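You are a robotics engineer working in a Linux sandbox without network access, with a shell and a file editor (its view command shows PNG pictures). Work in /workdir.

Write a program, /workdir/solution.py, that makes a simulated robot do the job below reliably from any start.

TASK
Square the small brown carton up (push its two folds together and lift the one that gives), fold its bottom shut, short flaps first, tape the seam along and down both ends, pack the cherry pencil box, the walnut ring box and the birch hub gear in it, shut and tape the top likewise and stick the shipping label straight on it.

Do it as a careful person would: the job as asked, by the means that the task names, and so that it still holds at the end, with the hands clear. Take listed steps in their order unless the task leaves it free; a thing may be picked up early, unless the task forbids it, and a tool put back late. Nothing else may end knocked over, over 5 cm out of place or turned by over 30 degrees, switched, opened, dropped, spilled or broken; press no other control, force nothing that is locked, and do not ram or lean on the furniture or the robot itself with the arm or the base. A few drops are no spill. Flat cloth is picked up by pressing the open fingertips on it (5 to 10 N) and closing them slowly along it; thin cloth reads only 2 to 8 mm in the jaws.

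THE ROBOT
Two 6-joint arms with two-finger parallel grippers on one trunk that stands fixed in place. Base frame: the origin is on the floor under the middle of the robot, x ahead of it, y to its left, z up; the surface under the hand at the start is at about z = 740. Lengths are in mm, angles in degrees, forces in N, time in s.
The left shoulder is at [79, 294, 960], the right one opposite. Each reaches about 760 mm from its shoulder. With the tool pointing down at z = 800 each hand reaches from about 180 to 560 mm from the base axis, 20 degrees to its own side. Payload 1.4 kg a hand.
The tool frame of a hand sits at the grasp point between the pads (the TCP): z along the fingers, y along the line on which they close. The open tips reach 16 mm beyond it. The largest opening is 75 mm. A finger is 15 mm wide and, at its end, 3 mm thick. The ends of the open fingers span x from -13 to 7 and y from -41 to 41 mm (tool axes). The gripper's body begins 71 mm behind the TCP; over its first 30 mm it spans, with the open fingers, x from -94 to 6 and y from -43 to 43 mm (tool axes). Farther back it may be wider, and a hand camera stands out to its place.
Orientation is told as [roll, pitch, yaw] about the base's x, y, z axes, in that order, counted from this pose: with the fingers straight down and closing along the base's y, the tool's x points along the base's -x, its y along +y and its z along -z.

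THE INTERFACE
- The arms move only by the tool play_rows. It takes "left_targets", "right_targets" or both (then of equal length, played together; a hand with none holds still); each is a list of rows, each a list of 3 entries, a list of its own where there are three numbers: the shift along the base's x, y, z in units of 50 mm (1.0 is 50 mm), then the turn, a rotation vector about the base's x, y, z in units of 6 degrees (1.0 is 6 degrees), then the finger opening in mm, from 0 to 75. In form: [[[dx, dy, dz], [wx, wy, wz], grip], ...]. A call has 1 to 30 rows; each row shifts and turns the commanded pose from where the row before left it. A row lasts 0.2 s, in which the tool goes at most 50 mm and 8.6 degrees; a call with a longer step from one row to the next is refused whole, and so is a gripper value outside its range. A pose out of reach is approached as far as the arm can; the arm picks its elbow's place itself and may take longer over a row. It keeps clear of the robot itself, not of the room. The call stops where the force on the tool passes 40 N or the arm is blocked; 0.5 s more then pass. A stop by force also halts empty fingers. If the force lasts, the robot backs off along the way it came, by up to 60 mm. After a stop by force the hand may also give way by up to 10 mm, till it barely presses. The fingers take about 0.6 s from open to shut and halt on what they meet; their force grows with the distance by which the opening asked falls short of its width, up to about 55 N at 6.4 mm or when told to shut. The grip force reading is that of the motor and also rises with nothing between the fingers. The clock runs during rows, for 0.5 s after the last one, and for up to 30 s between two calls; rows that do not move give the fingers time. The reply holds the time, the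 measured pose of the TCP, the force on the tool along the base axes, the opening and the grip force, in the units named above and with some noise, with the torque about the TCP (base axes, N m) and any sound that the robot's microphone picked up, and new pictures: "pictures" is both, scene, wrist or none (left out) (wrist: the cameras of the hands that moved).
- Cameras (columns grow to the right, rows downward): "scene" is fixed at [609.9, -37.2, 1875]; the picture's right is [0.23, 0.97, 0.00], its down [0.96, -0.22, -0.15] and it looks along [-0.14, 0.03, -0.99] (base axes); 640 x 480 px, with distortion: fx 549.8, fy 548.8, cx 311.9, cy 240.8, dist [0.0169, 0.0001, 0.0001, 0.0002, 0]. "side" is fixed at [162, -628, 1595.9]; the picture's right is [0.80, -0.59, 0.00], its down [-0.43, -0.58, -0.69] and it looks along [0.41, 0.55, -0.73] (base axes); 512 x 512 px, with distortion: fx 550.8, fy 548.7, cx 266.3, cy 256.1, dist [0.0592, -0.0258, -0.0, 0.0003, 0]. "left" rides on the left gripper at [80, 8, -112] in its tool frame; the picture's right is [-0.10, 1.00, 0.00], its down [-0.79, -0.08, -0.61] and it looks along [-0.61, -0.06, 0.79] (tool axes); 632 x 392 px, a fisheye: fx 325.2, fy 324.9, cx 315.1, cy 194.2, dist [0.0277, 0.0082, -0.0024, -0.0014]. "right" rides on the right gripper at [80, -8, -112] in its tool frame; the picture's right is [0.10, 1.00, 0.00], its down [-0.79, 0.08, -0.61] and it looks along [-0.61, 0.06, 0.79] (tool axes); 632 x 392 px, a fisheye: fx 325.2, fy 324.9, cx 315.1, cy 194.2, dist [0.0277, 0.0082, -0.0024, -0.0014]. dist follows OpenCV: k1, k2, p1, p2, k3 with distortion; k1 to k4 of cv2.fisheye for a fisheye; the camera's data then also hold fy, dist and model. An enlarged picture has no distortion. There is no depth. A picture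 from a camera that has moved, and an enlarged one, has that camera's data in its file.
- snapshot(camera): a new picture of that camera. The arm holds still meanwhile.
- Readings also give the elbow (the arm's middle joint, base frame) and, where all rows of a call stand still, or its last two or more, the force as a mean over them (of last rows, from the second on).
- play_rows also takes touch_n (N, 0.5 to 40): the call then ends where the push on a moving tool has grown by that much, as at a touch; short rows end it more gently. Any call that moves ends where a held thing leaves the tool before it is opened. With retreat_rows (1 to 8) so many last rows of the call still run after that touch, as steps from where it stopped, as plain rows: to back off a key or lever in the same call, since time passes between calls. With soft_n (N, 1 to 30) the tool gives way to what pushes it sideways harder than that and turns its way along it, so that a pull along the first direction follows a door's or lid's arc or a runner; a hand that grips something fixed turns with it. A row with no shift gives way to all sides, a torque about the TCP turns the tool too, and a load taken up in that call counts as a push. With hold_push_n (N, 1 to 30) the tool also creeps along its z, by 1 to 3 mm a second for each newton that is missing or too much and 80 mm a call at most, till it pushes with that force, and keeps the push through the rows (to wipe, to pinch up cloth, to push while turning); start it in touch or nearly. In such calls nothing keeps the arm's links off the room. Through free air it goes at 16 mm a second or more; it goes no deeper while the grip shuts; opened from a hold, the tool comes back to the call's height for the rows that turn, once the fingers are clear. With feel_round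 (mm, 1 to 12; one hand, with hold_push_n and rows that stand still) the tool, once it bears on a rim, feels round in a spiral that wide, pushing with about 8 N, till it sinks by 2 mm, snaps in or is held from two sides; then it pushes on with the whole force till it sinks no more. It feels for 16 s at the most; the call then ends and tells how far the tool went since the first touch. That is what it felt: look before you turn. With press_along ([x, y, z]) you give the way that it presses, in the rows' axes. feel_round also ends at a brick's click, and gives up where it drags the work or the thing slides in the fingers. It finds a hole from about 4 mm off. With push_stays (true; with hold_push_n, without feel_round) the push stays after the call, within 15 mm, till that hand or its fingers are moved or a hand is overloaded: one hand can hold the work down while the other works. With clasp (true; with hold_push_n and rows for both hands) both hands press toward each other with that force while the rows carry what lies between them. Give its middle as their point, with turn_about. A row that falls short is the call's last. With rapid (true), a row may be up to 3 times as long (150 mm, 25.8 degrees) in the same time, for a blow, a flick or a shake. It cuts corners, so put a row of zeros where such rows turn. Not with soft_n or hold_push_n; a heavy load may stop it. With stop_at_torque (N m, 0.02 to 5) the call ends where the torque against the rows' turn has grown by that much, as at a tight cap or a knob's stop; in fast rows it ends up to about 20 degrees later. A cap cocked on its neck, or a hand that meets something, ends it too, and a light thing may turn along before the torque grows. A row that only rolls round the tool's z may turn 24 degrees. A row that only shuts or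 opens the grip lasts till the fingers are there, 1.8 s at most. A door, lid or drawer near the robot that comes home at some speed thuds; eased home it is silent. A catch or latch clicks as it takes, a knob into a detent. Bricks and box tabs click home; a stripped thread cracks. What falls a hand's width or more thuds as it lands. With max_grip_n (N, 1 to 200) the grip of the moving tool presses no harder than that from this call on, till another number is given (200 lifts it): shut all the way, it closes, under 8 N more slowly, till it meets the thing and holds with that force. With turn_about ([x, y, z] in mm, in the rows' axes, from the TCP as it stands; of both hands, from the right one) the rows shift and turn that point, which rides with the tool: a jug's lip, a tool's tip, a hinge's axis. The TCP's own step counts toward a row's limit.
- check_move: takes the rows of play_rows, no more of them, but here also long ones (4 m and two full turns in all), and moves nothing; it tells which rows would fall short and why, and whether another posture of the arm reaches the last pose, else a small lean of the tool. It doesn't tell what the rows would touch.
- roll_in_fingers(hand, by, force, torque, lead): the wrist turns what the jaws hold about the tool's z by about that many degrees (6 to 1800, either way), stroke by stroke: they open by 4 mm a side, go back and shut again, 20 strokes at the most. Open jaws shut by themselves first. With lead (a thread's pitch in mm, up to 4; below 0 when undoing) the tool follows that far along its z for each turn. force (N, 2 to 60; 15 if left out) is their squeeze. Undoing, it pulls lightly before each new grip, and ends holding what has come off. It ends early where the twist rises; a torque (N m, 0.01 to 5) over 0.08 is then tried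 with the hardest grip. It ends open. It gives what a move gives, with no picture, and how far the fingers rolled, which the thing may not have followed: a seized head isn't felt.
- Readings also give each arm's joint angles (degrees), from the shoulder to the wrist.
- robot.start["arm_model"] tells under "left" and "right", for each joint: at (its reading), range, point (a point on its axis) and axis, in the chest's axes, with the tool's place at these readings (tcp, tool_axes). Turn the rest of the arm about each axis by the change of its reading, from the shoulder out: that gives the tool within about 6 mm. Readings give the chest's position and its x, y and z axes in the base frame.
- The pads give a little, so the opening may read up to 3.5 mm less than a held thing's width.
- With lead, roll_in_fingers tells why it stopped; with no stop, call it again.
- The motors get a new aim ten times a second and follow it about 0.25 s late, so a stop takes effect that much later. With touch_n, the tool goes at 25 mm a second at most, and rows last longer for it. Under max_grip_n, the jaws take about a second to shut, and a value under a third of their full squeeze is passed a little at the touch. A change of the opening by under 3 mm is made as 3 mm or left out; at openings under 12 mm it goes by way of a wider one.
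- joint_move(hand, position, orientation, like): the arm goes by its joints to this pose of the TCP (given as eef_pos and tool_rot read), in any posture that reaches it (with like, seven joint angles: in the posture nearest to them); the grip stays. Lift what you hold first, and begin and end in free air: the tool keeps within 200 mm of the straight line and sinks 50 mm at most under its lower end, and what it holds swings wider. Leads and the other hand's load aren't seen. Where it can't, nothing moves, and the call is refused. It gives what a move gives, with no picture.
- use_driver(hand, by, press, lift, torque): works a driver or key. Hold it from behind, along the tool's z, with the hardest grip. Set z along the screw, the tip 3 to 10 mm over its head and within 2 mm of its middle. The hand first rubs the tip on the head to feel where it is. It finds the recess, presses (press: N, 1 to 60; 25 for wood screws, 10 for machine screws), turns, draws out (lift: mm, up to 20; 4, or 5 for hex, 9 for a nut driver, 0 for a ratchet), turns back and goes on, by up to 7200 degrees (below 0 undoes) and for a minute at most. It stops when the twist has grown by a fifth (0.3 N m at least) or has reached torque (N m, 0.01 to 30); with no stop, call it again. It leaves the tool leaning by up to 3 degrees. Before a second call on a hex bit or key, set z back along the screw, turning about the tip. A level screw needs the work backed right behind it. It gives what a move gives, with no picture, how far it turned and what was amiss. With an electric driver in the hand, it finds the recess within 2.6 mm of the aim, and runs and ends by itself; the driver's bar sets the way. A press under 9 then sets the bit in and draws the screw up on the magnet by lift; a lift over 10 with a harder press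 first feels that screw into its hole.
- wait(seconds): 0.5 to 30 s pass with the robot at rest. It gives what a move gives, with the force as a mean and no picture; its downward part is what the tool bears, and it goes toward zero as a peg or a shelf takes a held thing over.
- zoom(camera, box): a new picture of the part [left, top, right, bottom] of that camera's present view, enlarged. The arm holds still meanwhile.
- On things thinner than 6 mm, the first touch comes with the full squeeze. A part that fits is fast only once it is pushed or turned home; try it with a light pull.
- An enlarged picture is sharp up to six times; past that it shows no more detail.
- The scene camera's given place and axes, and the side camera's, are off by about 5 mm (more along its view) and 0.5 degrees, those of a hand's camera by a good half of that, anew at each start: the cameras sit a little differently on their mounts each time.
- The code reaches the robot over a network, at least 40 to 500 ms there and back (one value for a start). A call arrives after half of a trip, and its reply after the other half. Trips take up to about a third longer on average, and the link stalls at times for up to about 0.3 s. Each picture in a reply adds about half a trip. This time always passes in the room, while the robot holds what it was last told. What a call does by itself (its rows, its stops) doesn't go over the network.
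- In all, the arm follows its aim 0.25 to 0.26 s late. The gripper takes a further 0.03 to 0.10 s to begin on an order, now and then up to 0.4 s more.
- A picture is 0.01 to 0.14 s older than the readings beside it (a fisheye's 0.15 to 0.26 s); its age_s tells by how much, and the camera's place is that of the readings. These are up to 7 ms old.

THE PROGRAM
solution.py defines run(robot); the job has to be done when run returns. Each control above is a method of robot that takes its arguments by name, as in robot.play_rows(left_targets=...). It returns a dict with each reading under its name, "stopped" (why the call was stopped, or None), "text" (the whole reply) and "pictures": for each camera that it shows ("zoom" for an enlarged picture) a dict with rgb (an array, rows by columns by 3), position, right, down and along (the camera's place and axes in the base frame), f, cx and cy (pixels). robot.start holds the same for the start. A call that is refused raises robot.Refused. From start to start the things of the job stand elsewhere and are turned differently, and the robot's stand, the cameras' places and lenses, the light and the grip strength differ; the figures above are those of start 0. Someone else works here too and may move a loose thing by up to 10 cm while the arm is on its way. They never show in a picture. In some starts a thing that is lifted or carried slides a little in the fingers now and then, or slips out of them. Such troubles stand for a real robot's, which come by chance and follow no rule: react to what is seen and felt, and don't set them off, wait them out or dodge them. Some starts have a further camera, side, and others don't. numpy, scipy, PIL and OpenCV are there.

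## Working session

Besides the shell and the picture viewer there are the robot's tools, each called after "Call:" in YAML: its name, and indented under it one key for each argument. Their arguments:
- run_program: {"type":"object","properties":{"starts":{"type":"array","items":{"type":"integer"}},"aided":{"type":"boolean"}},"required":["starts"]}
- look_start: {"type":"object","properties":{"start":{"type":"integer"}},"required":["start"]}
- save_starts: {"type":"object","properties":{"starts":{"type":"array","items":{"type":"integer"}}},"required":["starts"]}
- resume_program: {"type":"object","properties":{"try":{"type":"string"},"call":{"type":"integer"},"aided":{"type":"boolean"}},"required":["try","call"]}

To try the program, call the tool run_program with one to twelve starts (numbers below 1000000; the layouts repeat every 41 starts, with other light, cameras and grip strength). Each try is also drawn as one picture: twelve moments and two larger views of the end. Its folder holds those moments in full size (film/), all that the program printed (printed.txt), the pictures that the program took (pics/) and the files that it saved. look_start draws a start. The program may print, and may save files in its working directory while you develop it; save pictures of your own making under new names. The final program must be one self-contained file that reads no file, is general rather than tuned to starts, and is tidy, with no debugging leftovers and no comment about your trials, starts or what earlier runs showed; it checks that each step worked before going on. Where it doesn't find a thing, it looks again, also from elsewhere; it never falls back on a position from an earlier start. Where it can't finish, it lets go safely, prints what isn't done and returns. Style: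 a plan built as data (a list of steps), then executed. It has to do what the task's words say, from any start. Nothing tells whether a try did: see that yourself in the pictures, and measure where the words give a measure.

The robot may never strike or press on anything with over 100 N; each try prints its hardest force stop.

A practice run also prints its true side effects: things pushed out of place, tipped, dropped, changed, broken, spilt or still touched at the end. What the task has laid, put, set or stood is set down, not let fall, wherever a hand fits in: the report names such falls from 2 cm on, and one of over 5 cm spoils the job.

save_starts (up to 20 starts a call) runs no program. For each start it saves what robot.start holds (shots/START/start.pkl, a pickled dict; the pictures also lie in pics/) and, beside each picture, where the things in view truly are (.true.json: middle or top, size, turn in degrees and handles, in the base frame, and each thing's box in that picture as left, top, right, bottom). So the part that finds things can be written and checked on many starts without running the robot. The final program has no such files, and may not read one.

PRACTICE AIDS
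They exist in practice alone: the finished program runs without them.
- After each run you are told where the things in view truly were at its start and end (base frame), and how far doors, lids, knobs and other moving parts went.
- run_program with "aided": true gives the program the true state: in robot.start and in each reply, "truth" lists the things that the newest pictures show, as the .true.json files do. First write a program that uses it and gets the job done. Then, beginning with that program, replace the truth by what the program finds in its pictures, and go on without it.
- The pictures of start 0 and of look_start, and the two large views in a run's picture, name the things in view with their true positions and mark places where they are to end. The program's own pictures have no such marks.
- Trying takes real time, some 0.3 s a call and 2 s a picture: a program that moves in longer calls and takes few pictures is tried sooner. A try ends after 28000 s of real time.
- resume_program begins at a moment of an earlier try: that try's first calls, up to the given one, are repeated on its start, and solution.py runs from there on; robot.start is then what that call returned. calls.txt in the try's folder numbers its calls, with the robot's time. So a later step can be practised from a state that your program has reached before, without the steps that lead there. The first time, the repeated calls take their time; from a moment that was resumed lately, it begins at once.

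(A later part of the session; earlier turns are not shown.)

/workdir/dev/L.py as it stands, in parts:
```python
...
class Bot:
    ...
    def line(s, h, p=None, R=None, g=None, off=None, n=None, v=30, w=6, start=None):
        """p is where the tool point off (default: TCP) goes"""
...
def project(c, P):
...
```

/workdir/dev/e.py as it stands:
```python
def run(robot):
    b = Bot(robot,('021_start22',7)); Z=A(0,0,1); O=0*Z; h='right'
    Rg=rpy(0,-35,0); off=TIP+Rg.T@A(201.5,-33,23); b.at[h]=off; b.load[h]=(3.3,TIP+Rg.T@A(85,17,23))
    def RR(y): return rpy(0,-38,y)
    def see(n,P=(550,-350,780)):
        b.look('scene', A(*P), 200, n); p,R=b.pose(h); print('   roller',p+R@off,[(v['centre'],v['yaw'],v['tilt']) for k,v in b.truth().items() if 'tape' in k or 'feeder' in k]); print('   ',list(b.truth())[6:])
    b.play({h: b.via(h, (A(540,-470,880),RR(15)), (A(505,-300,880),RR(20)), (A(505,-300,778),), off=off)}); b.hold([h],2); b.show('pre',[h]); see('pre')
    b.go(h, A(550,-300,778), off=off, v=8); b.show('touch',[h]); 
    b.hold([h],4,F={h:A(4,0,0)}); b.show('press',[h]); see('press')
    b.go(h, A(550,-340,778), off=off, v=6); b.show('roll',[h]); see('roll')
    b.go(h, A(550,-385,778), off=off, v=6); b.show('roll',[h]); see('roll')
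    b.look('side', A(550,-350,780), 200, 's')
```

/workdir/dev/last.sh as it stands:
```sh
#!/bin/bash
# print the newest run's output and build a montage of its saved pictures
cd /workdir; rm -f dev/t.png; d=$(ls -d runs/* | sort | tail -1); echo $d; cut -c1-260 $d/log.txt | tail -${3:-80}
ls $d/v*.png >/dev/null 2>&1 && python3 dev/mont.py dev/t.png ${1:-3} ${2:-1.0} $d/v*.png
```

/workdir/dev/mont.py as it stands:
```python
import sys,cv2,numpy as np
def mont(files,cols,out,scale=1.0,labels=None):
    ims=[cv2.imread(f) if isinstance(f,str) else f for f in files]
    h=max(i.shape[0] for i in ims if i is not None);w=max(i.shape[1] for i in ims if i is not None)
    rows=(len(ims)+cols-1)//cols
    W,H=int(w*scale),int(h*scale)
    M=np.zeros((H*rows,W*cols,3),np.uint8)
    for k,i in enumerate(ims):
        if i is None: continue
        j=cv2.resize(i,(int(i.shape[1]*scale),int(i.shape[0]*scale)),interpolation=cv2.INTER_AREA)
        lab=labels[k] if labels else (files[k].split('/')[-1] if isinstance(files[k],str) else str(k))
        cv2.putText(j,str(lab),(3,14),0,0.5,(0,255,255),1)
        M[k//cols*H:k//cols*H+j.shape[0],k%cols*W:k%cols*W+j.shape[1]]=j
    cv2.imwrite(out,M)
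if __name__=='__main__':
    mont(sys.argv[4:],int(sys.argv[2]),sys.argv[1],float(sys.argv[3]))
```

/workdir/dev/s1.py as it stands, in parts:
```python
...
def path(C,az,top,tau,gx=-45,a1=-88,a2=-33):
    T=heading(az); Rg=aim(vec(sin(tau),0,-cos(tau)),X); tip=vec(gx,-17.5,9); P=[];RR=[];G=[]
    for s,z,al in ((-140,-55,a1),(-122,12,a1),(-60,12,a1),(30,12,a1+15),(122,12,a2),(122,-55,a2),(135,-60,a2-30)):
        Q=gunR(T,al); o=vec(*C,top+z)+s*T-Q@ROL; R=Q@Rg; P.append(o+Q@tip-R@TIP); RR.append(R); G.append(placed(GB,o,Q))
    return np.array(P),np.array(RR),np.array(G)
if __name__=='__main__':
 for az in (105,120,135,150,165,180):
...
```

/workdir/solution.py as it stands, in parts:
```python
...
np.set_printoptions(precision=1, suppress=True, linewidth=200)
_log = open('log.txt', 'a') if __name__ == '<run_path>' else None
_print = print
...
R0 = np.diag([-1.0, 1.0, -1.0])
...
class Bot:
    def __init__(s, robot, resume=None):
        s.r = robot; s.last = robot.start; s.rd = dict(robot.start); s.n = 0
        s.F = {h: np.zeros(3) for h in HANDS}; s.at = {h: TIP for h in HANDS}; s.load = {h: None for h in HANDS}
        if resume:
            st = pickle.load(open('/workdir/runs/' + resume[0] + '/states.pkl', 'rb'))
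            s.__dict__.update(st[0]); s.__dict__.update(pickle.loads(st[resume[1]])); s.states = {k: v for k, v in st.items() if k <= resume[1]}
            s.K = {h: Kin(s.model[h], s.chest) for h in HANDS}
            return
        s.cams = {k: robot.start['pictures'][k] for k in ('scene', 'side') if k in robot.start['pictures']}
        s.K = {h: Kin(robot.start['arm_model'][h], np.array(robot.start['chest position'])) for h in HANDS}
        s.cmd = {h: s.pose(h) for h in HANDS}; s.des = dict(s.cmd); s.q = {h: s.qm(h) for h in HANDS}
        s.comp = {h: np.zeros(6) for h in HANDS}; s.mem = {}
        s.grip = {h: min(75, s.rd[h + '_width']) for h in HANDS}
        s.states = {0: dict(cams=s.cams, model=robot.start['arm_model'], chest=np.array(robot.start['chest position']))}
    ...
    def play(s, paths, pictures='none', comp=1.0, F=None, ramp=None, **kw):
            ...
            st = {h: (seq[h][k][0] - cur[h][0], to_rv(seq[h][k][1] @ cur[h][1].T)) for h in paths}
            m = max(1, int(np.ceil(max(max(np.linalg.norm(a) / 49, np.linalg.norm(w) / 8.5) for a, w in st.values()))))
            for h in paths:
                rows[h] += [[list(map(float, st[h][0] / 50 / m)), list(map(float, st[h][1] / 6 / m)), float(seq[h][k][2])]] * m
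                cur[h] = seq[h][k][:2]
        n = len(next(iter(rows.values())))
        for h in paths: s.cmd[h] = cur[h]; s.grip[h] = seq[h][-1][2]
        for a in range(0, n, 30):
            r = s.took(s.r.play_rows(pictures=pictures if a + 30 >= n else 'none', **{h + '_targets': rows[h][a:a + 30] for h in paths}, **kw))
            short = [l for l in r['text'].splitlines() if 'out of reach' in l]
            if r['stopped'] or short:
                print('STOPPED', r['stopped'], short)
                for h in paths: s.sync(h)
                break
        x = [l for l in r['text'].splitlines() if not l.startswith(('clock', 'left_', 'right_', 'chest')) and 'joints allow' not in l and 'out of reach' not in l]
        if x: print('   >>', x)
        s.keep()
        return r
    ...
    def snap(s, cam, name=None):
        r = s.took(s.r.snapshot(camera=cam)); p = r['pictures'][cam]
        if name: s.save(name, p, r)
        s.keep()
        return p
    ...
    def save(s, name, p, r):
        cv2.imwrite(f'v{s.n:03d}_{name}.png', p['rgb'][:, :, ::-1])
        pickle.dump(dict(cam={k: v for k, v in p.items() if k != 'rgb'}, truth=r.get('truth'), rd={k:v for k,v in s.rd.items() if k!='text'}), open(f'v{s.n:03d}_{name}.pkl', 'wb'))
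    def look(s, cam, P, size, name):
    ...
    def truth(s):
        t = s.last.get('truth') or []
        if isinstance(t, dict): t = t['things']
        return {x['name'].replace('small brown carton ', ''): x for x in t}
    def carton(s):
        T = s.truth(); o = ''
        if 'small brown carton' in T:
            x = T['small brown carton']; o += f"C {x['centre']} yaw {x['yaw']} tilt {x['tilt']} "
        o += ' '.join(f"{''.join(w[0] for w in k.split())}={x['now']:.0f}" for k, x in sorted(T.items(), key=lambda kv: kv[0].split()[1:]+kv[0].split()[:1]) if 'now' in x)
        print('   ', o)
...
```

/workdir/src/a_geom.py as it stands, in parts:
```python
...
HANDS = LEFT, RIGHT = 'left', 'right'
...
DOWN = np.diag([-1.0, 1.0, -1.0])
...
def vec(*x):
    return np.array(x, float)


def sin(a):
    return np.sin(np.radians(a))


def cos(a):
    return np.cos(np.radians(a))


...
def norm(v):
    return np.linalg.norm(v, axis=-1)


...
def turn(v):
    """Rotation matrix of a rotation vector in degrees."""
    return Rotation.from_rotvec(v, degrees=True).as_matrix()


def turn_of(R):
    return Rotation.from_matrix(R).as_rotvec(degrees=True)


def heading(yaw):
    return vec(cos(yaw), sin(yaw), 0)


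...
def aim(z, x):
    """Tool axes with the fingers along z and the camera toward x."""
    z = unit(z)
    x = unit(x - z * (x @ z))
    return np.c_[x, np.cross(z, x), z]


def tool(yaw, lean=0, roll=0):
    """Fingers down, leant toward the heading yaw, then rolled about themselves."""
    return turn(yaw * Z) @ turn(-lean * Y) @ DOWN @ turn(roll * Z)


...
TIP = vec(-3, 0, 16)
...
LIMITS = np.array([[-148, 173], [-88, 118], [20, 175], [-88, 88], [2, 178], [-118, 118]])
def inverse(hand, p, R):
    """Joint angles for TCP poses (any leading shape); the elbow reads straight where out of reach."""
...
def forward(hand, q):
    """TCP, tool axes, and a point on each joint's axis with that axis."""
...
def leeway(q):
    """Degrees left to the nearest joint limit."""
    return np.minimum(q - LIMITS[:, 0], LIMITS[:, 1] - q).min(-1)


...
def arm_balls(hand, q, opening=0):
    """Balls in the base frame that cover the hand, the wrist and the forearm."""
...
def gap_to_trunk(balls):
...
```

```bash
cd /workdir
for r in 008 014 015 018; do echo == $r; sed -n '/^def run/,$p' runs/${r}_start22/solution.py; done; cat runs/015_start22/log.txt | cut -c1-200 | head -40
```

```text
== 008
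def run(robot):
    b = Bot(robot); C = A(445,52,740); U = A(0,-1,0); V = A(1,0,0); Z = A(0,0,1)
    def P(u,v,z): return C + u*U + v*V + z*Z
    def see(n): b.look('side', P(50,0,60), 450, n); b.carton()
    b.go2((P(-135,0,80), rpy(-40,0,0), 0), (P(285,0,80), rpy(40,0,0), 0), off=TIP); b.show('above')
    b.go2((P(-135,0,20),), (P(285,0,20),), off=TIP, v=15); b.show('above')
    for z in (5,-5,-15):
        b.go2((P(-135,0,z),), (P(285,0,z),), off=TIP, v=5); b.show(f'down {z}')
    b.go2((P(-135,0,-5),), (P(285,0,-5),), off=TIP, v=5)
    see('down')
    b.go2((P(-110,0,-5),), (P(255,0,-5),), off=TIP, v=5); b.show('in'); see('in')
    b.go2((P(-100,0,-5),), (P(240,0,-5),), off=TIP, v=5); b.show('in'); see('in')
    for th in (10,25,45):
        t=np.radians(th)
        b.go('right', P(110+135*np.cos(t),0,150*np.sin(t)), off=TIP, v=8); b.show(f'th {th}'); see('th')
== 014
def run(robot):
    b = Bot(robot, ('008_start22', 1)); C = A(445,52,740); U = A(0,-1,0); V = A(1,0,0); Z = A(0,0,1); O=0*Z
    def P(u,v,z): return C + u*U + v*V + z*Z
    def see(n): b.look('scene', P(50,0,60), 450, n); b.carton()
    def gap(): return np.linalg.norm(b.tip('left')-b.tip('right'))
    b.go2((P(-122,0,15),rpy(-22,0,0)), (P(280,0,15),rpy(-3,0,0)), off=TIP)
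    b.go2((P(-122,0,-5),), (P(280,0,-8),), off=TIP, v=8); b.show('table')
    b.here('left'); zr=b.tip('right')[2]-740
    b.go2((None,), (P(252,0,zr+4),), off=TIP, v=8, F={'left':-24*Z+10*U}); b.show('touch')
    for f in (14,22,28,33):
        b.go('right', P(250,0,zr+4), off=TIP, n=4, F={'right': -f*U}); b.show(f'F {f}')
        g0=gap()
        b.go('right', P(248,0,zr+24), off=TIP, n=4); b.show(f'lift {gap()-g0}'); see('in')
        if gap()<g0-15: break
== 015
def run(robot):
    b = Bot(robot, ('014_start22', 9)); C = A(447,70,740); U = A(0,-1,0); V = A(1,0,0); Z = A(0,0,1); O=0*Z
    def P(u,v,z): return C + u*U + v*V + z*Z
    def see(n): b.look('scene', P(50,0,60), 450, n); b.carton()
    def arc(t): t=np.radians(t); return P(110+150*np.cos(t)+6,0,3+150*np.sin(t)-2)
    R=b.des['right'][1]
    for ts,fs in (((8,10,13,16,20,25),(22,22,21,20,17,14)), ((30,35,40,45,50,55,60),(12,10,9,8,7,6,5)), ((65,70,75,80),(4,4,3,3))):
        b.play({'right':[(arc(t)-R@TIP,R,0,-f*U) for t,f in zip(ts,fs)]}); b.show(f'arc {ts[-1]}'); see('arc')
    b.go('right', arc(80)+30*U, off=TIP, n=4, F={'right':O}); b.show('rel'); see('rel')
    b.look('side', P(50,0,60), 450, 's'); b.carton()
== 018
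def run(robot):
    b = Bot(robot, ('016_start22', 20)); C = A(446,68,740); U = A(0,-1,0); V = A(1,0,0); Z = A(0,0,1); O=0*Z
    def P(u,v,z): return C + u*U + v*V + z*Z
    def see(n): b.look('scene', P(30,0,60), 500, n); b.carton()
    def arc(t,d=22): t=np.radians(t); return P(110+(150-d)*np.cos(t)+5*np.sin(t),0,3+(150-d)*np.sin(t)-5*np.cos(t))
    def fold(t): t=np.radians(t); return P(110+150*np.cos(t)+4,0,150*np.sin(t)-20)
    def Rt(t): return rpy(np.interp(t,[28,70,90,140],[0,5,20,35]),0,0)
    b.go2((P(-106,0,-3),), (fold(28)+100*U+20*Z,Rt(28)), off=TIP, F={'left':O})
    b.go('left', P(-36,0,-3), off=TIP, v=12)
    C=C+72*U
    b.go('left', P(-110,0,-4), rpy(-52,0,0), off=TIP, F={'left':-8*Z}); b.show('lean'); see('lean')
    b.play({'right': b.via('right', (fold(28)+10*U,Rt(28)), off=TIP)})
    b.play({'right':[(fold(t)-Rt(t)@TIP,Rt(t),0,-2*U*(t<60)) for t in np.linspace(28,80,10)]}); b.show('80'); see('80')
    def sweep(t0,t1): b.play({'right':[(arc(t)-Rt(t)@TIP,Rt(t),0) for t in np.linspace(t0,t1,int(abs(t1-t0)/6)+2)]})
    t0=85
    for t in (100,113):
        sweep(t0,t); b.show(f'{t}'); see(f'{t}')
        sweep(t,85); b.go('right', fold(50)+15*U-20*Z, Rt(50), off=TIP); see('back')
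        b.go('right', arc(85), Rt(85), off=TIP)
    b.go('right', arc(113), Rt(113), off=TIP)
    b.look('side', P(30,0,60), 500, 's'); b.carton()
[10] arc 25 t=17.9
    l tip=[443.8 173.7 731.5] e=[-2.   0.3 -5.2] er=[ 0.7  0.4 -0.2] F=[0.5, 10.3, 25.2] w=0.0 g=40.8
    r tip=[ 456.2 -169.5  809.8] e=[ 8.6 11.6  5.3] er=[ 2.7 -2.1  0.6] F=[-0.1, -12.5, 0.1] w=0.0 g=39.9
    C [449.0, 70.0, 742.0] yaw -90.0 tilt 0 bbf=0 fbf=0 lbf=0 rbf=-0 btf=0 ltf=0 rtf=-0 bw=154 lw=26 rw=26
[12] arc 60 t=20.5
    l tip=[443.7 173.6 731.5] e=[-2.1  0.2 -5.2] er=[ 0.7  0.4 -0.2] F=[1.1, 9.9, 26.4] w=0.0 g=41.0
    r tip=[ 451.3 -107.9  877.3] e=[ 3.7 12.2  6.3] er=[ 3.1 -2.1  0.9] F=[-6.5, -6.6, 0.4] w=0.0 g=40.0
    C [449.0, 68.0, 743.0] yaw -89.0 tilt 0 bbf=0 fbf=0 lbf=0 rbf=-0 btf=0 ltf=0 rtf=-0 bw=117 lw=63 rw=63
   IK short right 3 [29.  57.6 36.3 87.  92.6 29.1]
[14] arc 80 t=22.5
    l tip=[443.7 173.6 731.5] e=[-2.1  0.2 -5.2] er=[ 0.7  0.4 -0.2] F=[1.6, 10.6, 25.8] w=0.0 g=40.6
    r tip=[452.3 -57.9 893.9] e=[ 4.9 13.2  5.1] er=[ 3.1 -1.6  0.6] F=[-3.6, -3.4, 0.5] w=0.0 g=40.7
    C [450.0, 68.0, 743.0] yaw -89.0 tilt 1 bbf=0 fbf=0 lbf=0 rbf=-0 btf=0 ltf=0 rtf=-0 bw=96 lw=84 rw=84
[16] rel t=24.6
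    l tip=[443.7 173.5 731.5] e=[-2.1  0.1 -5.2] er=[ 0.7  0.4 -0.2] F=[1.3, 10.8, 27.2] w=0.0 g=41.0
    r tip=[ 443.6 -105.5  884. ] e=[-3.  -3.4 -4.7] er=[-0.1  1.3 -0.4] F=[7.8, 3.2, 0.3] w=0.0 g=40.0
    C [445.0, 68.0, 743.0] yaw -91.0 tilt 1 bbf=0 fbf=0 lbf=0 rbf=-0 btf=0 ltf=0 rtf=-0 bw=115 lw=65 rw=65
    C [445.0, 68.0, 743.0] yaw -91.0 tilt 1 bbf=0 fbf=0 lbf=0 rbf=-0 btf=0 ltf=0 rtf=-0 bw=115 lw=65 rw=65
```

```bash
cd /workdir; cat > dev/lay.py <<'E'
import json,pickle,numpy as np,glob,cv2,sys
sys.path.insert(0,'/workdir/dev')
from L import project
tiles=[]
for s in range(40):
    d=pickle.load(open(f'shots/{s}/start.pkl','rb')); c=d['pictures']['scene']
    xs=np.arange(900,50,-4.); ys=np.arange(650,-850,-4.); G=np.stack([*np.meshgrid(xs,ys,indexing='ij'),np.full((len(xs),len(ys)),742.)],-1)
    u=project(c,G).astype(np.float32); im=cv2.remap(c['rgb'][:,:,::-1],u[...,0],u[...,1],cv2.INTER_AREA).copy()
    for x in (200,400,600): cv2.line(im,(0,int((900-x)/4)),(8,int((900-x)/4)),(0,255,255),1)
    cv2.circle(im,(int((650+25)/4),int((900-470)/4)),2,(0,0,255),-1)
    cv2.putText(im,str(s)+('s' if 'side' in d['pictures'] else ''),(2,14),0,.5,(0,255,255),1); tiles.append(im)
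for k in range(2):
    cv2.imwrite(f'dev/m{k}.png',np.vstack([np.hstack(tiles[20*k+4*i:20*k+4*i+4]) for i in range(5)]))
E
python3 dev/lay.py
```

```text
(no output)
```

View /workdir/dev/m0.png

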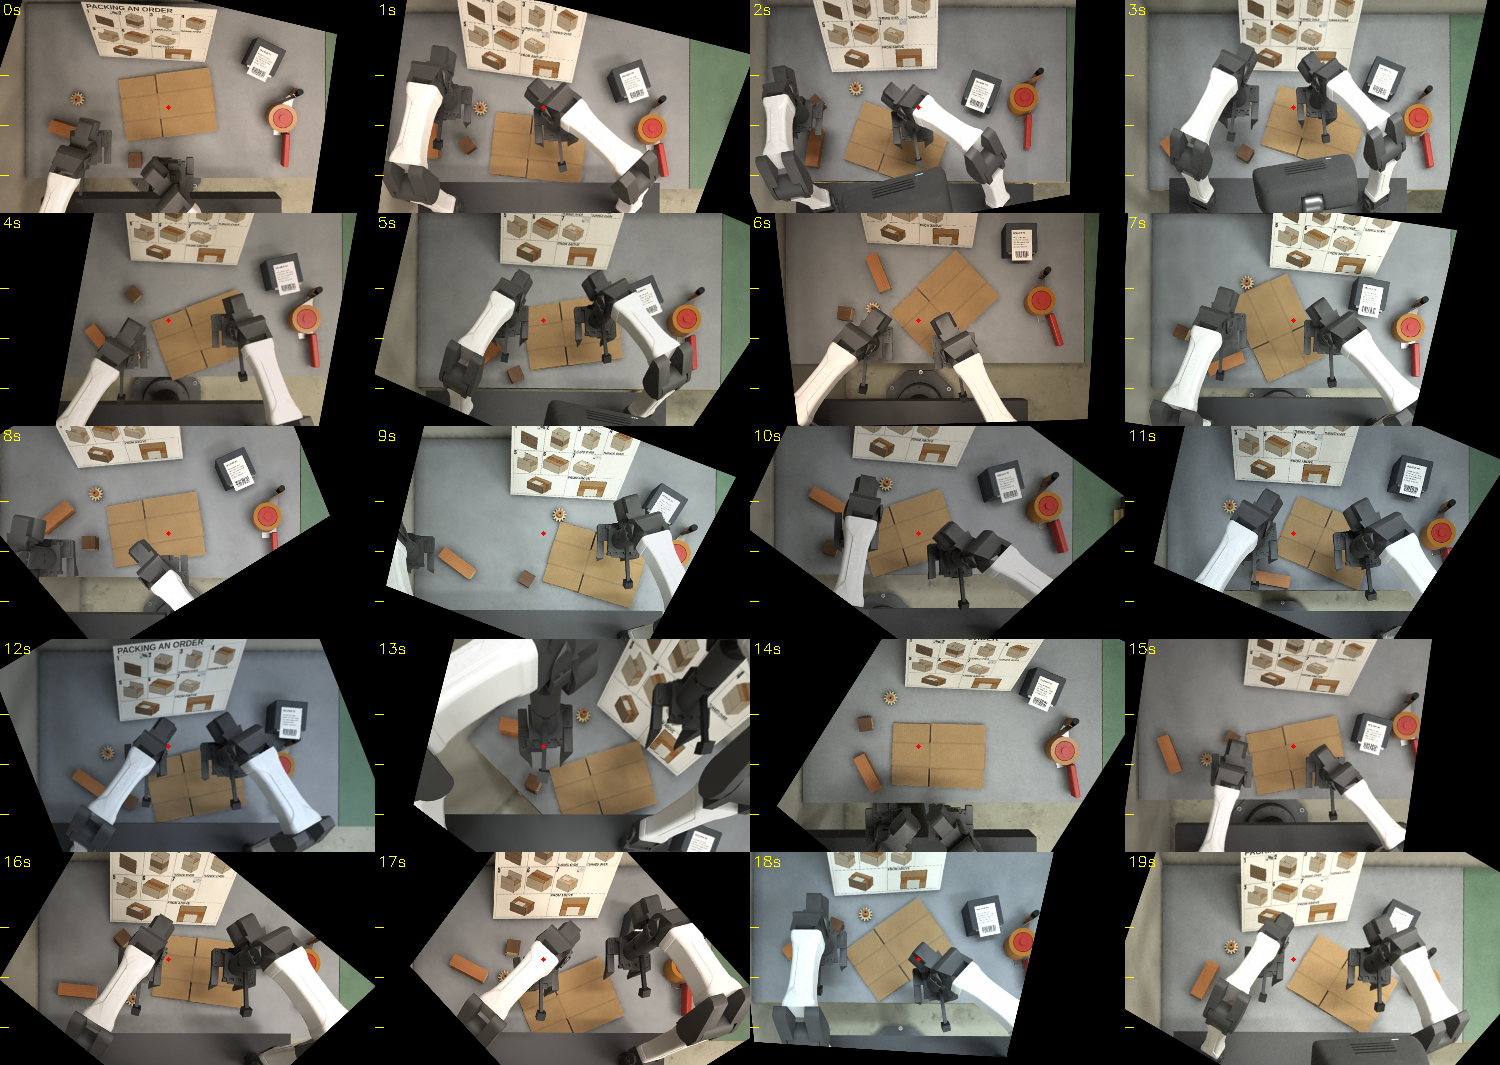

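View /workdir/dev/m1.png

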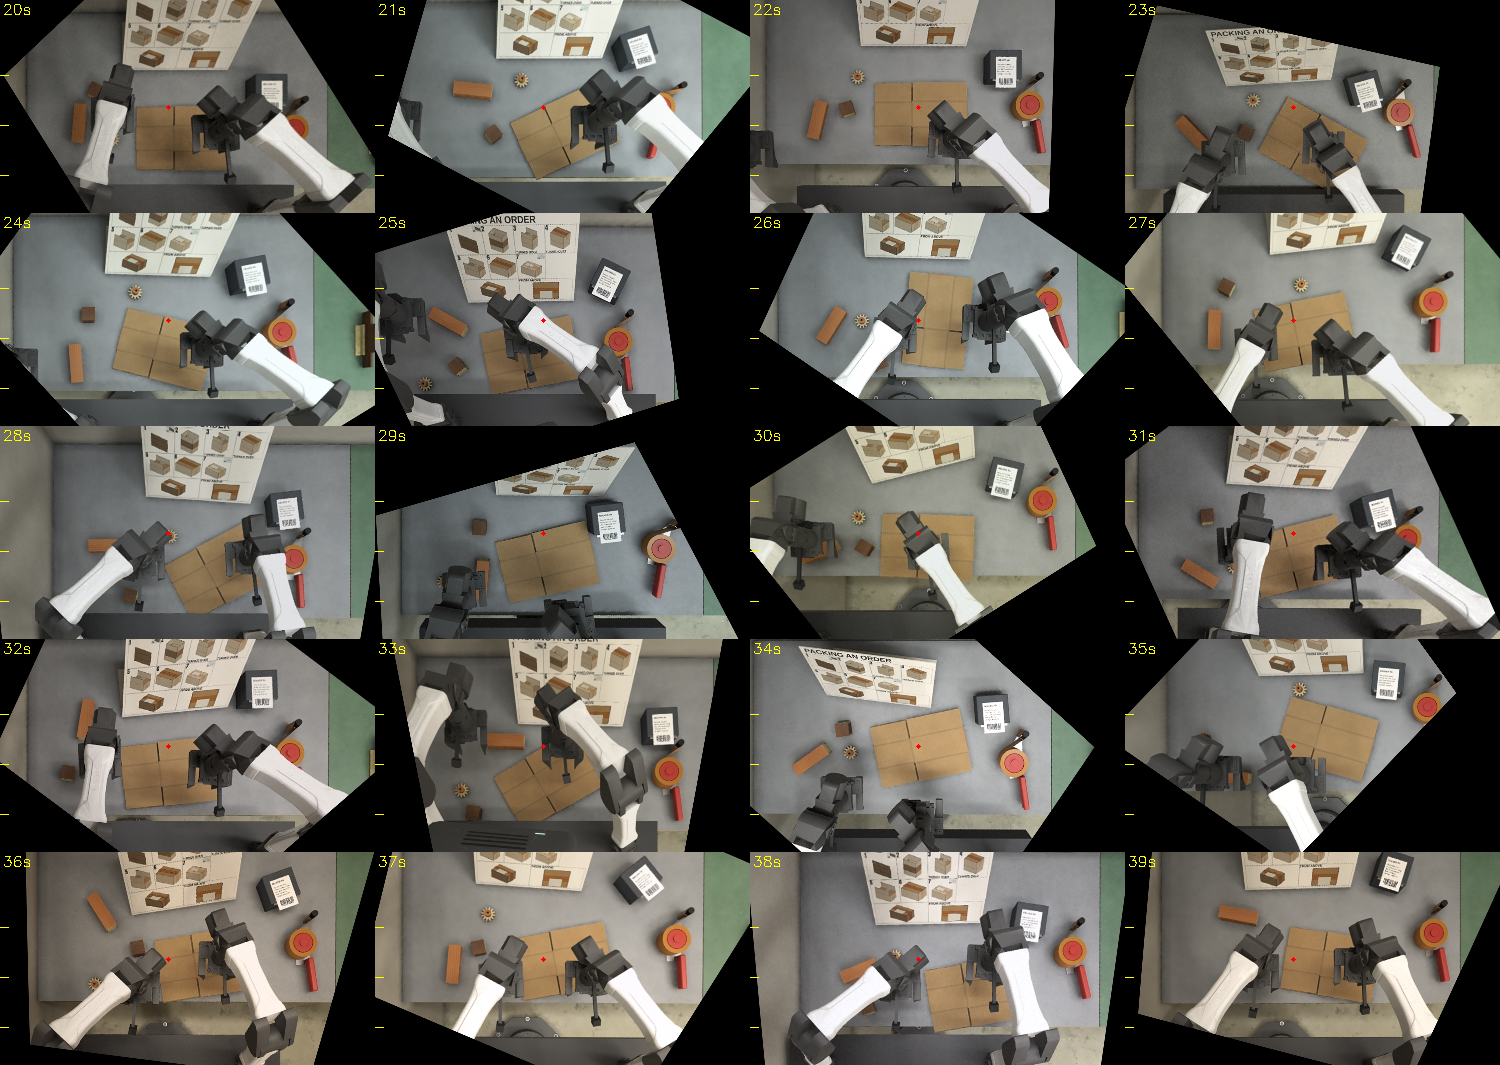

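```bash
cd /workdir/src; cat > b_rig.py <<'E'
# ----------------------------------------------------------------------------- motion

STICTION = vec(0.37, 1.5, 0.95, 1.1, 0.95, 0.7)     # degrees by which a joint trails its command
SAG = vec(0, 0, -0.4, 0, 0, 0)
STIFFNESS = vec(80, 80, 80, 10, 10, 10)             # N m per radian


class Fault(Exception):
    """A step did not work out."""


class At:
    """A waypoint: the arm's working point at p, tool axes R, the opening, and the force to exert."""

    def __init__(self, p=None, R=None, grip=None, push=None):
        self.p, self.R, self.grip, self.push = p, R, grip, push

    def after(self, last):
        return At(*(old if new is None else new for new, old in
                    zip((self.p, self.R, self.grip, self.push), (last.p, last.R, last.grip, last.push))))

    def toward(self, end, t):
        return At(self.p + t * (end.p - self.p), turn(t * turn_of(end.R @ self.R.T)) @ self.R,
                  end.grip, self.push + t * (end.push - self.push))


class Arm:
    """One arm: what it reads, where it is meant to be, and the command that gets its soft joints there."""

    def __init__(self, name, reply):
        self.name, self.point, self.load = name, TIP, None
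        self.read(reply)
        self.grip = min(75.0, self.width)
        self.resync()

    def read(self, reply):
        self.tcp = np.array(reply[self.name + '_eef_pos'], float)
        self.R = Rotation.from_euler('xyz', reply[self.name + '_tool_rot'], degrees=True).as_matrix() @ DOWN
        self.width = reply[self.name + '_width']
        self.force = np.array(reply[self.name + '_contact_force'], float)

    def resync(self):
        self.sent = self.meant = self.tcp, self.R
        self.q, self.lag, self.push = inverse(self.name, self.tcp, self.R), np.zeros(6), np.zeros(3)

    @property
    def p(self):
        return self.tcp + self.R @ self.point

    @property
    def goal(self):
        tcp, R = self.meant
        return At(tcp + R @ self.point, R, self.grip, self.push)

    def joints(self, at):
        return inverse(self.name, at.p - at.R @ self.point, at.R)

    def balls(self):
        return arm_balls(self.name, self.q, self.grip)

    def command(self, at):
        """The pose to command so that the arm arrives at this waypoint and exerts its push."""
        q = self.joints(at)
        self.lag = np.clip(self.lag + 8 * (q - self.q), -STICTION, STICTION)
        tcp, _, origins, axes = forward(self.name, q)
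        loads = [(at.push, at.p)] + ([(self.load[0] * Z, tcp + at.R @ self.load[1])] if self.load else [])
        torque = sum(np.cross(axes, p - origins) @ f for f, p in loads) / 1000
        self.q, self.meant, self.grip, self.push = q, (tcp, at.R), at.grip, at.push
        aim_q = q + self.lag + SAG + np.degrees(torque / STIFFNESS)
        return forward(self.name, np.clip(aim_q, LIMITS[:, 0], LIMITS[:, 1]))[:2]


class Rig:
    """Both arms and the cameras."""

    def __init__(self, robot):
        self.robot, self.reply = robot, robot.start
        self.arms = {hand: Arm(hand, robot.start) for hand in HANDS}
        self.left, self.right = self.arms[LEFT], self.arms[RIGHT]

    def call(self, control, **arguments):
        try:
            self.reply = getattr(self.robot, control)(**arguments)
        except self.robot.Refused as refusal:
            raise Fault(f'{control} was refused: {refusal}')
        for arm in self.arms.values():
            if arm.name + '_eef_pos' in self.reply:
                arm.read(self.reply)
        return self.reply

    def move(self, speed=30, spin=6, rows=1, pictures='none', **arguments):
        """Straight moves through waypoints, given by hand name; two hands keep step leg by leg."""
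        legs = {hand: arguments.pop(hand) for hand in HANDS if hand in arguments}
        legs = {hand: leg if isinstance(leg, list) else [leg] for hand, leg in legs.items()}
        last = {hand: self.arms[hand].goal for hand in legs}
        paths = {hand: [] for hand in legs}
        for k in range(max(map(len, legs.values()))):
            ends = {hand: (leg[k] if k < len(leg) else At()).after(last[hand]) for hand, leg in legs.items()}
            n = int(np.ceil(max(max(rows, norm(ends[hand].p - last[hand].p) / speed,
                                    norm(turn_of(ends[hand].R @ last[hand].R.T)) / spin) for hand in legs)))
            for hand in legs:
                paths[hand] += [last[hand].toward(ends[hand], (i + 1) / n) for i in range(n)]
            last = ends
        return self.play(paths, pictures, **arguments)

    def play(self, paths, pictures='none', **arguments):
        """Plays one waypoint a row. A stop by force is a fault unless a touch was asked for."""
        for hand, path in paths.items():
            if min(leeway(self.arms[hand].joints(at)) for at in path) < -3:
                raise Fault(f'the {hand} arm cannot reach there')
        targets = {hand: [] for hand in paths}
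        for points in zip(*paths.values()):
            steps = {}
            for hand, at in zip(paths, points):
                arm = self.arms[hand]
                (p0, R0), arm.sent = arm.sent, arm.command(at)
                steps[hand] = arm.sent[0] - p0, turn_of(arm.sent[1] @ R0.T)
            n = int(max(max(norm(shift) / 49, norm(w) / 8.5) for shift, w in steps.values())) + 1
            for hand, (shift, w) in steps.items():
                targets[hand] += [[(shift / 50 / n).tolist(), (w / 6 / n).tolist(), float(self.arms[hand].grip)]] * n
        count = len(next(iter(targets.values())))
        for k in range(0, count, 30):
            reply = self.call('play_rows', pictures=pictures if k + 30 >= count else 'none', **arguments,
                              **{hand + '_targets': rows[k:k + 30] for hand, rows in targets.items()})
            if reply['stopped'] or 'out of reach' in reply['text']:
                for hand in paths:
                    self.arms[hand].resync()
                if 'touch_n' not in arguments:
                    raise Fault(f"the move was cut short: {reply['stopped'] or 'out of reach'}")
                break
        return reply

    def glide(self, spin=7, **ends):
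        """Moves by the joints, which keeps them inside their ranges."""
        legs = {hand: [self.arms[hand].q] for hand in ends}
        for hand, points in ends.items():
            legs[hand] += [self.arms[hand].joints(at) for at in (points if isinstance(points, list) else [points])]
        paths = {}
        for hand, qs in legs.items():
            arm, last = self.arms[hand], ends[hand][-1] if isinstance(ends[hand], list) else ends[hand]
            grip = arm.grip if last.grip is None else last.grip
            paths[hand] = [At(p + R @ arm.point, R, grip, np.zeros(3))
                           for p, R in zip(*forward(hand, joint_path(qs, spin))[:2])]
        n = max(map(len, paths.values()))
        return self.play({hand: path + path[-1:] * (n - len(path)) for hand, path in paths.items()})


def joint_path(corners, step):
    rates = vec(1.6, 1.3, 1.0, 0.9, 0.9, 0.6)
    return np.vstack([np.linspace(a, b, int(np.abs((b - a) * rates).max() / step) + 2)[1:]
                      for a, b in zip(corners, corners[1:])])

E
cat > ../dev/harness.py <<'E'
# ---- dev harness
import pickle, json, traceback, sys
np.set_printoptions(precision=1, suppress=True, linewidth=220)
_log = open('log.txt', 'a') if __name__ == '<run_path>' else None
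_print = print
def print(*a): _print(*a, file=_log, flush=True)
def dproject(c, P):
    d = P - c['position']; return np.stack([c['cx'] + c['f'] * (d @ c['right']) / (d @ c['along']), c['cy'] + c['f'] * (d @ c['down']) / (d @ c['along'])], -1)
def _enc(o):
    if type(o).__module__ in ('<run_path>', '__main__', __name__) and hasattr(o, '__dict__') and not callable(o): return ('__obj__', type(o).__name__, _enc(o.__dict__))
    if isinstance(o, dict): return {k: _enc(v) for k, v in o.items()}
    if isinstance(o, list): return [_enc(v) for v in o]
    return o
def _dec(o):
    if isinstance(o, tuple) and len(o) == 3 and isinstance(o[0], str) and o[0] == '__obj__':
        x = object.__new__(globals()[o[1]]); x.__dict__.update(_dec(o[2])); return x
    if isinstance(o, dict): return {k: _dec(v) for k, v in o.items()}
    if isinstance(o, list): return [_dec(v) for v in o]
    return o
class DevRig(Rig):
    def __init__(s, robot, resume=None):
        Rig.__init__(s, robot); s.n = 0; s.mem = {}; s.states = {}
        if resume:
            st = pickle.load(open(f'/workdir/runs/{resume[0]}/states.pkl', 'rb')); s.states = {k: v for k, v in st.items() if k <= resume[1]}
            d = _dec(pickle.loads(st[resume[1]])); s.arms, s.mem, s.n = d['arms'], d['mem'], resume[1]; s.left, s.right = s.arms[LEFT], s.arms[RIGHT]; s.dcams = st[-1]
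        else: s.dcams = s.states[-1] = {k: {**robot.start['pictures'][k], 'rgb': robot.start['pictures'][k]['rgb'].shape} for k in ('scene', 'side') if k in robot.start['pictures']}
    def keep(s):
        s.states[s.n] = pickle.dumps(_enc(dict(arms=s.arms, mem=s.mem))); pickle.dump(s.states, open('states.pkl', 'wb'))
    def call(s, control, **a):
        r = Rig.call(s, control, **a); s.n += 1
        if control == 'play_rows':
            x = [l for l in r['text'].splitlines() if not l.startswith(('clock', 'left_', 'right_', 'chest')) and 'joints allow' not in l and 'picture' not in l]
            if x or r['stopped']: print(f'   [{s.n}] >>', x, r['stopped'])
        s.keep(); return r
    def show(s, tag='', hands=HANDS):
        t = f"[{s.n}] {tag} t={s.reply.get('clock')}"
        for h in hands:
            a = s.arms[h]; t += f"\n    {h[0]} p={a.p} e={a.p-a.goal.p} er={turn_of(a.R@a.goal.R.T)} F={a.force} w={a.width} q={np.round(a.q).astype(int)}"
        print(t); s.keep()
    def dsave(s, name, p):
        cv2.imwrite(f'v{s.n:03d}_{name}.png', p['rgb'][:, :, ::-1])
        pickle.dump(dict(cam={k: v for k, v in p.items() if k != 'rgb'}, truth=s.reply.get('truth'), arms=_enc(s.arms)), open(f'v{s.n:03d}_{name}.pkl', 'wb'))
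    def dlook(s, cam, P, size, name):
        if cam in HANDS: s.dsave(name, s.call('snapshot', camera=cam)['pictures'][cam]); return
        c = s.dcams[cam]; u = dproject(c, np.asarray(P, float)); h, w = c['rgb'][:2]
        k = size / 2 * c['f'] / norm(P - np.array(c['position'])); kx = k * w / h
        s.dsave(name, s.call('zoom', camera=cam, box=[int(b) for b in (max(0, u[0] - kx), max(0, u[1] - k), min(w, u[0] + kx), min(h, u[1] + k))])['pictures']['zoom'])
    def truth(s):
        t = s.reply.get('truth') or []
        if isinstance(t, dict): t = t['things']
        return {x['name'].replace('small brown carton ', ''): x for x in t}
    def carton(s):
        T = s.truth(); o = ''
        if 'small brown carton' in T:
            x = T['small brown carton']; o += f"C {x['centre']} yaw {x['yaw']} tilt {x['tilt']} "
        o += ' '.join(f"{''.join(w[0] for w in k.split())}={x['now']:.0f}" for k, x in sorted(T.items(), key=lambda kv: kv[0].split()[1:]+kv[0].split()[:1]) if 'now' in x)
        print('   ', o)
def run(robot):
    try: exp(robot)
    except Exception: print(traceback.format_exc()[-700:])
E
cat > ../dev/x.sh <<'E'
#!/bin/bash
cd /workdir; cat src/[a-z]_*.py dev/harness.py dev/e.py > solution.py; python3 -m py_compile solution.py
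E
chmod +x ../dev/x.sh; cd ../dev; cat > s2.py <<'E'
import sys; sys.path.insert(0,'/workdir/src')
from a_geom import *
np.set_printoptions(precision=0,suppress=True,linewidth=200)
def swing(C,yaw,th,ug,gam,b0,C2,yaw2,gam2):
    o=[];RR=[]
    for ph,be,t in ((0,b0,0),(20,b0-10,0),(45,10,0),(45,10,.5),(45,10,1),(55,5,1),(70,2,1),(90,2,1)):
        U=heading(yaw+t*(yaw2-yaw)); V=np.cross(Z,U)
        P0=vec(*C,740)+126.5*heading(yaw+90)+ug*heading(yaw); P1=vec(*C2,740)-55*heading(yaw2+90)
        a=np.interp(ph,(0,60),(th,48)); Q=turn(-U*ph); H=P0+t*(P1-P0)+Q@(-177*V+(3+150*sin(a))*Z)
        d=turn(-U*(ph+be))@V; z=cos(gam)*d+sin(gam)*U; R=aim(z,-U)
        o.append(H-55*d-R@TIP); RR.append(R)
    return np.array(o),np.array(RR)
for C in ((446,68),(400,68),(380,20)):
 for yaw in (-90,-70,-55):
  for gam in (30,40):
   for C2,yaw2 in (((430,0),-30),((430,0),-45)):
        P,R=swing(C,yaw,29,61,gam,25,C2,yaw2,gam); q=inverse(LEFT,P,R); print(C,yaw,gam,C2,yaw2,np.minimum(q-LIMITS[:,0],LIMITS[:,1]-q).min(0),gap_to_trunk(arm_balls(LEFT,q,20)).min().round())
E
python3 s2.py
```

```text
(446, 68) -90 30 (430, 0) -30 [106.  55. -19. -19.  44.  53.] 26.0
(446, 68) -90 30 (430, 0) -45 [104.  79.  22.  21.  47.  53.] 26.0
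(446, 68) -90 40 (430, 0) -30 [104.  68.  17.   8.  40.  49.] 25.0
(446, 68) -90 40 (430, 0) -45 [103.  87.  17.   8.  46.  49.] 25.0
(446, 68) -70 30 (430, 0) -30 [106.  55. -19. -19.  39.  68.] 33.0
(446, 68) -70 30 (430, 0) -45 [104.  79.  37.  23.  39.  68.] 33.0
(446, 68) -70 40 (430, 0) -30 [104.  68.  20.  18.  40.  61.] 28.0
(446, 68) -70 40 (430, 0) -45 [103.  83.  37.  29.  46.  61.] 28.0
(446, 68) -55 30 (430, 0) -30 [106.  55. -19. -19.  28.  84.] 53.0
(446, 68) -55 30 (430, 0) -45 [104.  75.  37.  23.  28.  84.] 53.0
(446, 68) -55 40 (430, 0) -30 [104.  68.  20.  18.  35.  71.] 43.0
(446, 68) -55 40 (430, 0) -45 [103.  77.  55.  47.  35.  71.] 43.0
(400, 68) -90 30 (430, 0) -30 [101.  55. -19. -19.  44.  58.] 3.0
(400, 68) -90 30 (430, 0) -45 [101.  79.  18.  22.  47.  58.] 3.0
(400, 68) -90 40 (430, 0) -30 [104.  68.  12.   5.  40.  53.] 3.0
(400, 68) -90 40 (430, 0) -45 [103.  86.  12.   5.  46.  53.] 3.0
(400, 68) -70 30 (430, 0) -30 [ 99.  55. -19. -19.  33.  75.] 24.0
(400, 68) -70 30 (430, 0) -45 [99. 79. 37. 23. 33. 75.] 24.0
(400, 68) -70 40 (430, 0) -30 [101.  68.  20.  18.  40.  65.] 18.0
(400, 68) -70 40 (430, 0) -45 [101.  85.  33.  31.  42.  65.] 18.0
(400, 68) -55 30 (430, 0) -30 [101.  55. -19. -19.  24.  88.] 27.0
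(400, 68) -55 30 (430, 0) -45 [101.  77.  37.  23.  24.  88.] 27.0
(400, 68) -55 40 (430, 0) -30 [102.  68.  20.  18.  30.  78.] 20.0
(400, 68) -55 40 (430, 0) -45 [102.  80.  51.  47.  30.  78.] 20.0
(380, 20) -90 30 (430, 0) -30 [ 94.  55. -19. -19.  44.  62.] -6.0
(380, 20) -90 30 (430, 0) -45 [94. 79. 28. 23. 46. 62.] -6.0
(380, 20) -90 40 (430, 0) -30 [98. 68. 20. 15. 40. 56.] -4.0
(380, 20) -90 40 (430, 0) -45 [98. 87. 21. 15. 46. 56.] -4.0
(380, 20) -70 30 (430, 0) -30 [ 94.  55. -19. -19.  30.  81.] 17.0
(380, 20) -70 30 (430, 0) -45 [94. 79. 37. 23. 30. 81.] 17.0
(380, 20) -70 40 (430, 0) -30 [95. 68. 20. 18. 37. 69.] 11.0
(380, 20) -70 40 (430, 0) -45 [95. 82. 44. 41. 37. 69.] 11.0
(380, 20) -55 30 (430, 0) -30 [ 97.  55. -19. -19.  22.  93.] 24.0
(380, 20) -55 30 (430, 0) -45 [97. 70. 37. 23. 22. 93.] 24.0
(380, 20) -55 40 (430, 0) -30 [97. 68. 20. 18. 27. 84.] 18.0
(380, 20) -55 40 (430, 0) -45 [97. 75. 60. 47. 27. 84.] 18.0
```

```bash
cd /workdir/dev; cat > e.py <<'E'
def exp(robot):
    b = DevRig(robot); L,R_=b.left,b.right; O=0*Z
    C=vec(445,52,740); U=heading(-90); V=np.cross(Z,U)
    def P(u,v,z): return C+u*U+v*V+z*Z
    def see(n,c=None): b.dlook('scene',P(50,0,80) if c is None else c,520,n); b.carton()
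    Rl=turn(-22*V)@tool(0); Rr=lambda t: turn(np.interp(t,[28,70,90],[0,5,20])*V)@tool(0)
    b.glide(left=At(P(-122,0,90),Rl,0),right=At(P(280,0,90),Rr(0),0))
    b.move(left=At(P(-122,0,15)),right=At(P(280,0,15)))
    b.move(8,left=At(P(-122,0,-5)),right=At(P(280,0,-8))); b.show('table')
    zr=R_.p[2]-740
    b.move(8,left=At(L.p,push=-24*Z+10*U),right=At(P(252,0,zr+4)))
    b.move(rows=4,right=At(P(250,0,zr+4),push=-14*U))
    b.move(rows=4,right=At(push=-22*U)); b.show('pushed')
    C=C-14*U
    def arc(t): return P(116+150*cos(t),0,1+150*sin(t)-np.interp(t,[10,60],[0,18]))
    b.move(rows=4,right=At(arc(9)))
    b.move(right=[At(arc(t),Rr(t),0,-np.interp(t,[10,16,25,35,60,75],[22,20,14,10,4,2])*U) for t in (11,13,16,20,25,30,35,40,45,50,55,60,65,70,75,80,84)]); b.show('up'); see('up')
    b.move(right=[At(arc(t),Rr(t),0,O) for t in (70,55,40,25)]+[At(arc(20)+40*U)]+[At(arc(20)+40*U+150*Z)])
    b.move(rows=3,left=At(push=O)); b.move(left=At(P(-130,0,120))); see('rest'); b.show('rest')
    t=b.truth(); C=vec(*t['small brown carton']['centre'][:2],740); yaw=t['small brown carton']['yaw']; th=t['left wall']['now']
    b.mem.update(C=C,yaw=yaw,th=th); b.keep()
E
./x.sh
```

```text
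(no output)
```

Call:
run_program:
  starts: [22]
  aided: true

```text
start 22: the program ran to its end; ended at 24 s after 13 calls; force stops 0; side effects: none; picture: runs/023_start22/film.png
truly, at the start (base frame, mm): small brown carton middle [445.0, 52.0, 742.0], turned -90.0 degrees; cherry pencil box middle [417.0, 385.0, 757.0], turned -13.0 degrees; small brown carton inside top [400.0, 52.0, 818.0], turned -90.0 degrees; walnut ring box middle [461.0, 268.0, 760.0], turned 17.0 degrees; birch hub gear middle [591.0, 228.0, 754.0], turned -50.0 degrees; shipping label middle [590.0, -333.0, 815.0], turned -90.0 degrees; small brown carton back bottom flap middle [356.0, -98.0, 751.0], turned to 0.0 degrees (shut 90.0, open 0.0); small brown carton right bottom flap middle [360.0, -133.0, 744.0], turned to -0.0 degrees (shut 90.0, open 0.0); small brown carton front bottom flap middle [356.0, 52.0, 742.0], turned to 0.0 degrees (shut 90.0, open 0.0); small brown carton back wall middle [445.0, -98.0, 751.0], turned to 178.0 degrees (shut 90.0, open 0.0); small brown carton left bottom flap middle [360.0, 87.0, 748.0], turned to 0.0 degrees (shut 90.0, open 0.0); small brown carton right wall middle [445.0, -133.0, 744.0], turned to 2.0 degrees (shut 90.0, open 0.0); small brown carton left wall middle [445.0, 87.0, 748.0], turned to 2.0 degrees (shut 90.0, open 0.0); small brown carton back top flap middle [534.0, -98.0, 751.0], turned to 0.0 degrees (shut 90.0, open 0.0); small brown carton right top flap middle [530.0, -133.0, 744.0], turned to -0.0 degrees (shut 90.0, open 0.0); small brown carton front top flap middle [534.0, 52.0, 742.0], turned to 0.0 degrees (shut 90.0, open 0.0)
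truly, at the end (base frame, mm): small brown carton middle [443.0, 68.0, 742.0], turned -91.0 degrees; cherry pencil box middle [417.0, 385.0, 757.0], turned -13.0 degrees; small brown carton inside top [399.0, 69.0, 818.0], turned -91.0 degrees; walnut ring box middle [461.0, 268.0, 760.0], turned 17.0 degrees; birch hub gear middle [591.0, 228.0, 754.0], turned -50.0 degrees; shipping label middle [590.0, -333.0, 815.0], turned -90.0 degrees; small brown carton left wall middle [444.0, 112.0, 779.0], turned to 26.4 degrees (shut 90.0, open 0.0); small brown carton left top flap middle [529.0, 111.0, 779.0], turned to 0.0 degrees (shut 90.0, open 0.0); small brown carton left bottom flap middle [359.0, 113.0, 779.0], turned to 0.0 degrees (shut 90.0, open 0.0); small brown carton front top flap middle [532.0, 67.0, 742.0], turned to 0.0 degrees (shut 90.0, open 0.0); small brown carton front bottom flap middle [355.0, 69.0, 742.0], turned to 0.0 degrees (shut 90.0, open 0.0); small brown carton right wall middle [441.0, -110.0, 775.0], turned to 26.4 degrees (shut 90.0, open 0.0); small brown carton back wall middle [442.0, -66.0, 812.0], turned to 153.6 degrees (shut 90.0, open 0.0); small brown carton right top flap middle [526.0, -111.0, 775.0], turned to -0.0 degrees (shut 90.0, open 0.0); small brown carton right bottom flap middle [356.0, -109.0, 775.0], turned to -0.0 degrees (shut 90.0, open 0.0); small brown carton back top flap middle [530.0, -68.0, 812.0], turned to 0.0 degrees (shut 90.0, open 0.0)
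truly, parts that move: small brown carton back bottom flap turns from 90 (shut) to 0 (open) degrees: 0 at the start, 0 to 0 on the way, 0 at the end; small brown carton right bottom flap turns from 90 (shut) to 0 (open) degrees: -0 at the start, -0 to -0 on the way, -0 at the end; small brown carton front bottom flap turns from 90 (shut) to 0 (open) degrees: 0 at the start, 0 to 0 on the way, 0 at the end; small brown carton back wall turns from 90 (shut) to 0 (open) degrees: 178 at the start, 98.7 to 178 on the way, 153.6 at the end; small brown carton left bottom flap turns from 90 (shut) to 0 (open) degrees: 0 at the start, 0 to 0 on the way, 0 at the end; small brown carton right wall turns from 90 (shut) to 0 (open) degrees: 2 at the start, 2 to 81.3 on the way, 26.4 at the end; small brown carton left wall turns from 90 (shut) to 0 (open) degrees: 2 at the start, 2 to 81.3 on the way, 26.4 at the end; small brown carton back top flap turns from 90 (shut) to 0 (open) degrees: 0 at the start, 0 to 0 on the way, 0 at the end
```

```bash
cd /workdir; dev/last.sh 3 0.7
```

```text
runs/023_start22
[3] table t=5.8
    l p=[445.  172.6 736.4] e=[-0.  -1.4  1.4] er=[ 0.1 -0.  -0.1] F=[0.  1.2 3.4] w=0.0 q=[ 8 50 90 37 68  8]
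    r p=[ 445.2 -229.6  739.1] e=[ 0.2 -1.6  7.1] er=[ 0.2 -0.1 -0.3] F=[ 2.  -0.3  7.7] w=0.0 q=[10 50 88 42 90 10]
[6] pushed t=10.7
    l p=[442.1 173.2 732.3] e=[-2.8  0.5 -4. ] er=[ 1.   0.5 -0.2] F=[ 1.2 11.  21.3] w=0.0 q=[ 8 50 90 37 68  9]
    r p=[ 450.4 -181.4  751.6] e=[ 5.4 16.6  8.5] er=[ 3.5 -1.2  0.6] F=[ -2.4 -20.4   1.7] w=0.0 q=[13 50 85 45 90 13]
[8] up t=16.4
    l p=[441.3 174.  732.3] e=[-3.7  1.4 -4. ] er=[ 1.1  0.7 -0.3] F=[ 1.5  9.9 22.3] w=0.0 q=[ 8 50 90 37 68  9]
    r p=[450.8 -70.3 889.4] e=[ 5.8 -4.7 17.2] er=[ 0.3 -1.9 -0.1] F=[ 7.3 -1.5  7.6] w=0.0 q=[24 45 65 64 76 24]
    C [445.0, 68.0, 743.0] yaw -90.0 tilt 1 bbf=0 fbf=0 lbf=0 rbf=-0 btf=0 ltf=0 rtf=-0 bw=99 lw=81 rw=81
    C [443.0, 68.0, 742.0] yaw -91.0 tilt 0 fbf=0 lbf=0 rbf=-0 btf=0 ftf=0 ltf=0 rtf=-0 bw=154 lw=26 rw=26
[13] rest t=None
    l p=[452.3 194.1 860. ] e=[ 7.3 -1.9  0. ] er=[-0.2 -1.  -0.1] F=[ 1.4 -0.3 -1.5] w=0.0 q=[ 5 38 81 59 68  5]
    r p=[ 446.2 -233.7  936.9] e=[ 1.2 -2.7 -1.8] er=[-0.2  0.  -0.4] F=[-4.  -0.5 -1. ] w=0.0 q=[ 9 37 60 82 90  9]
```

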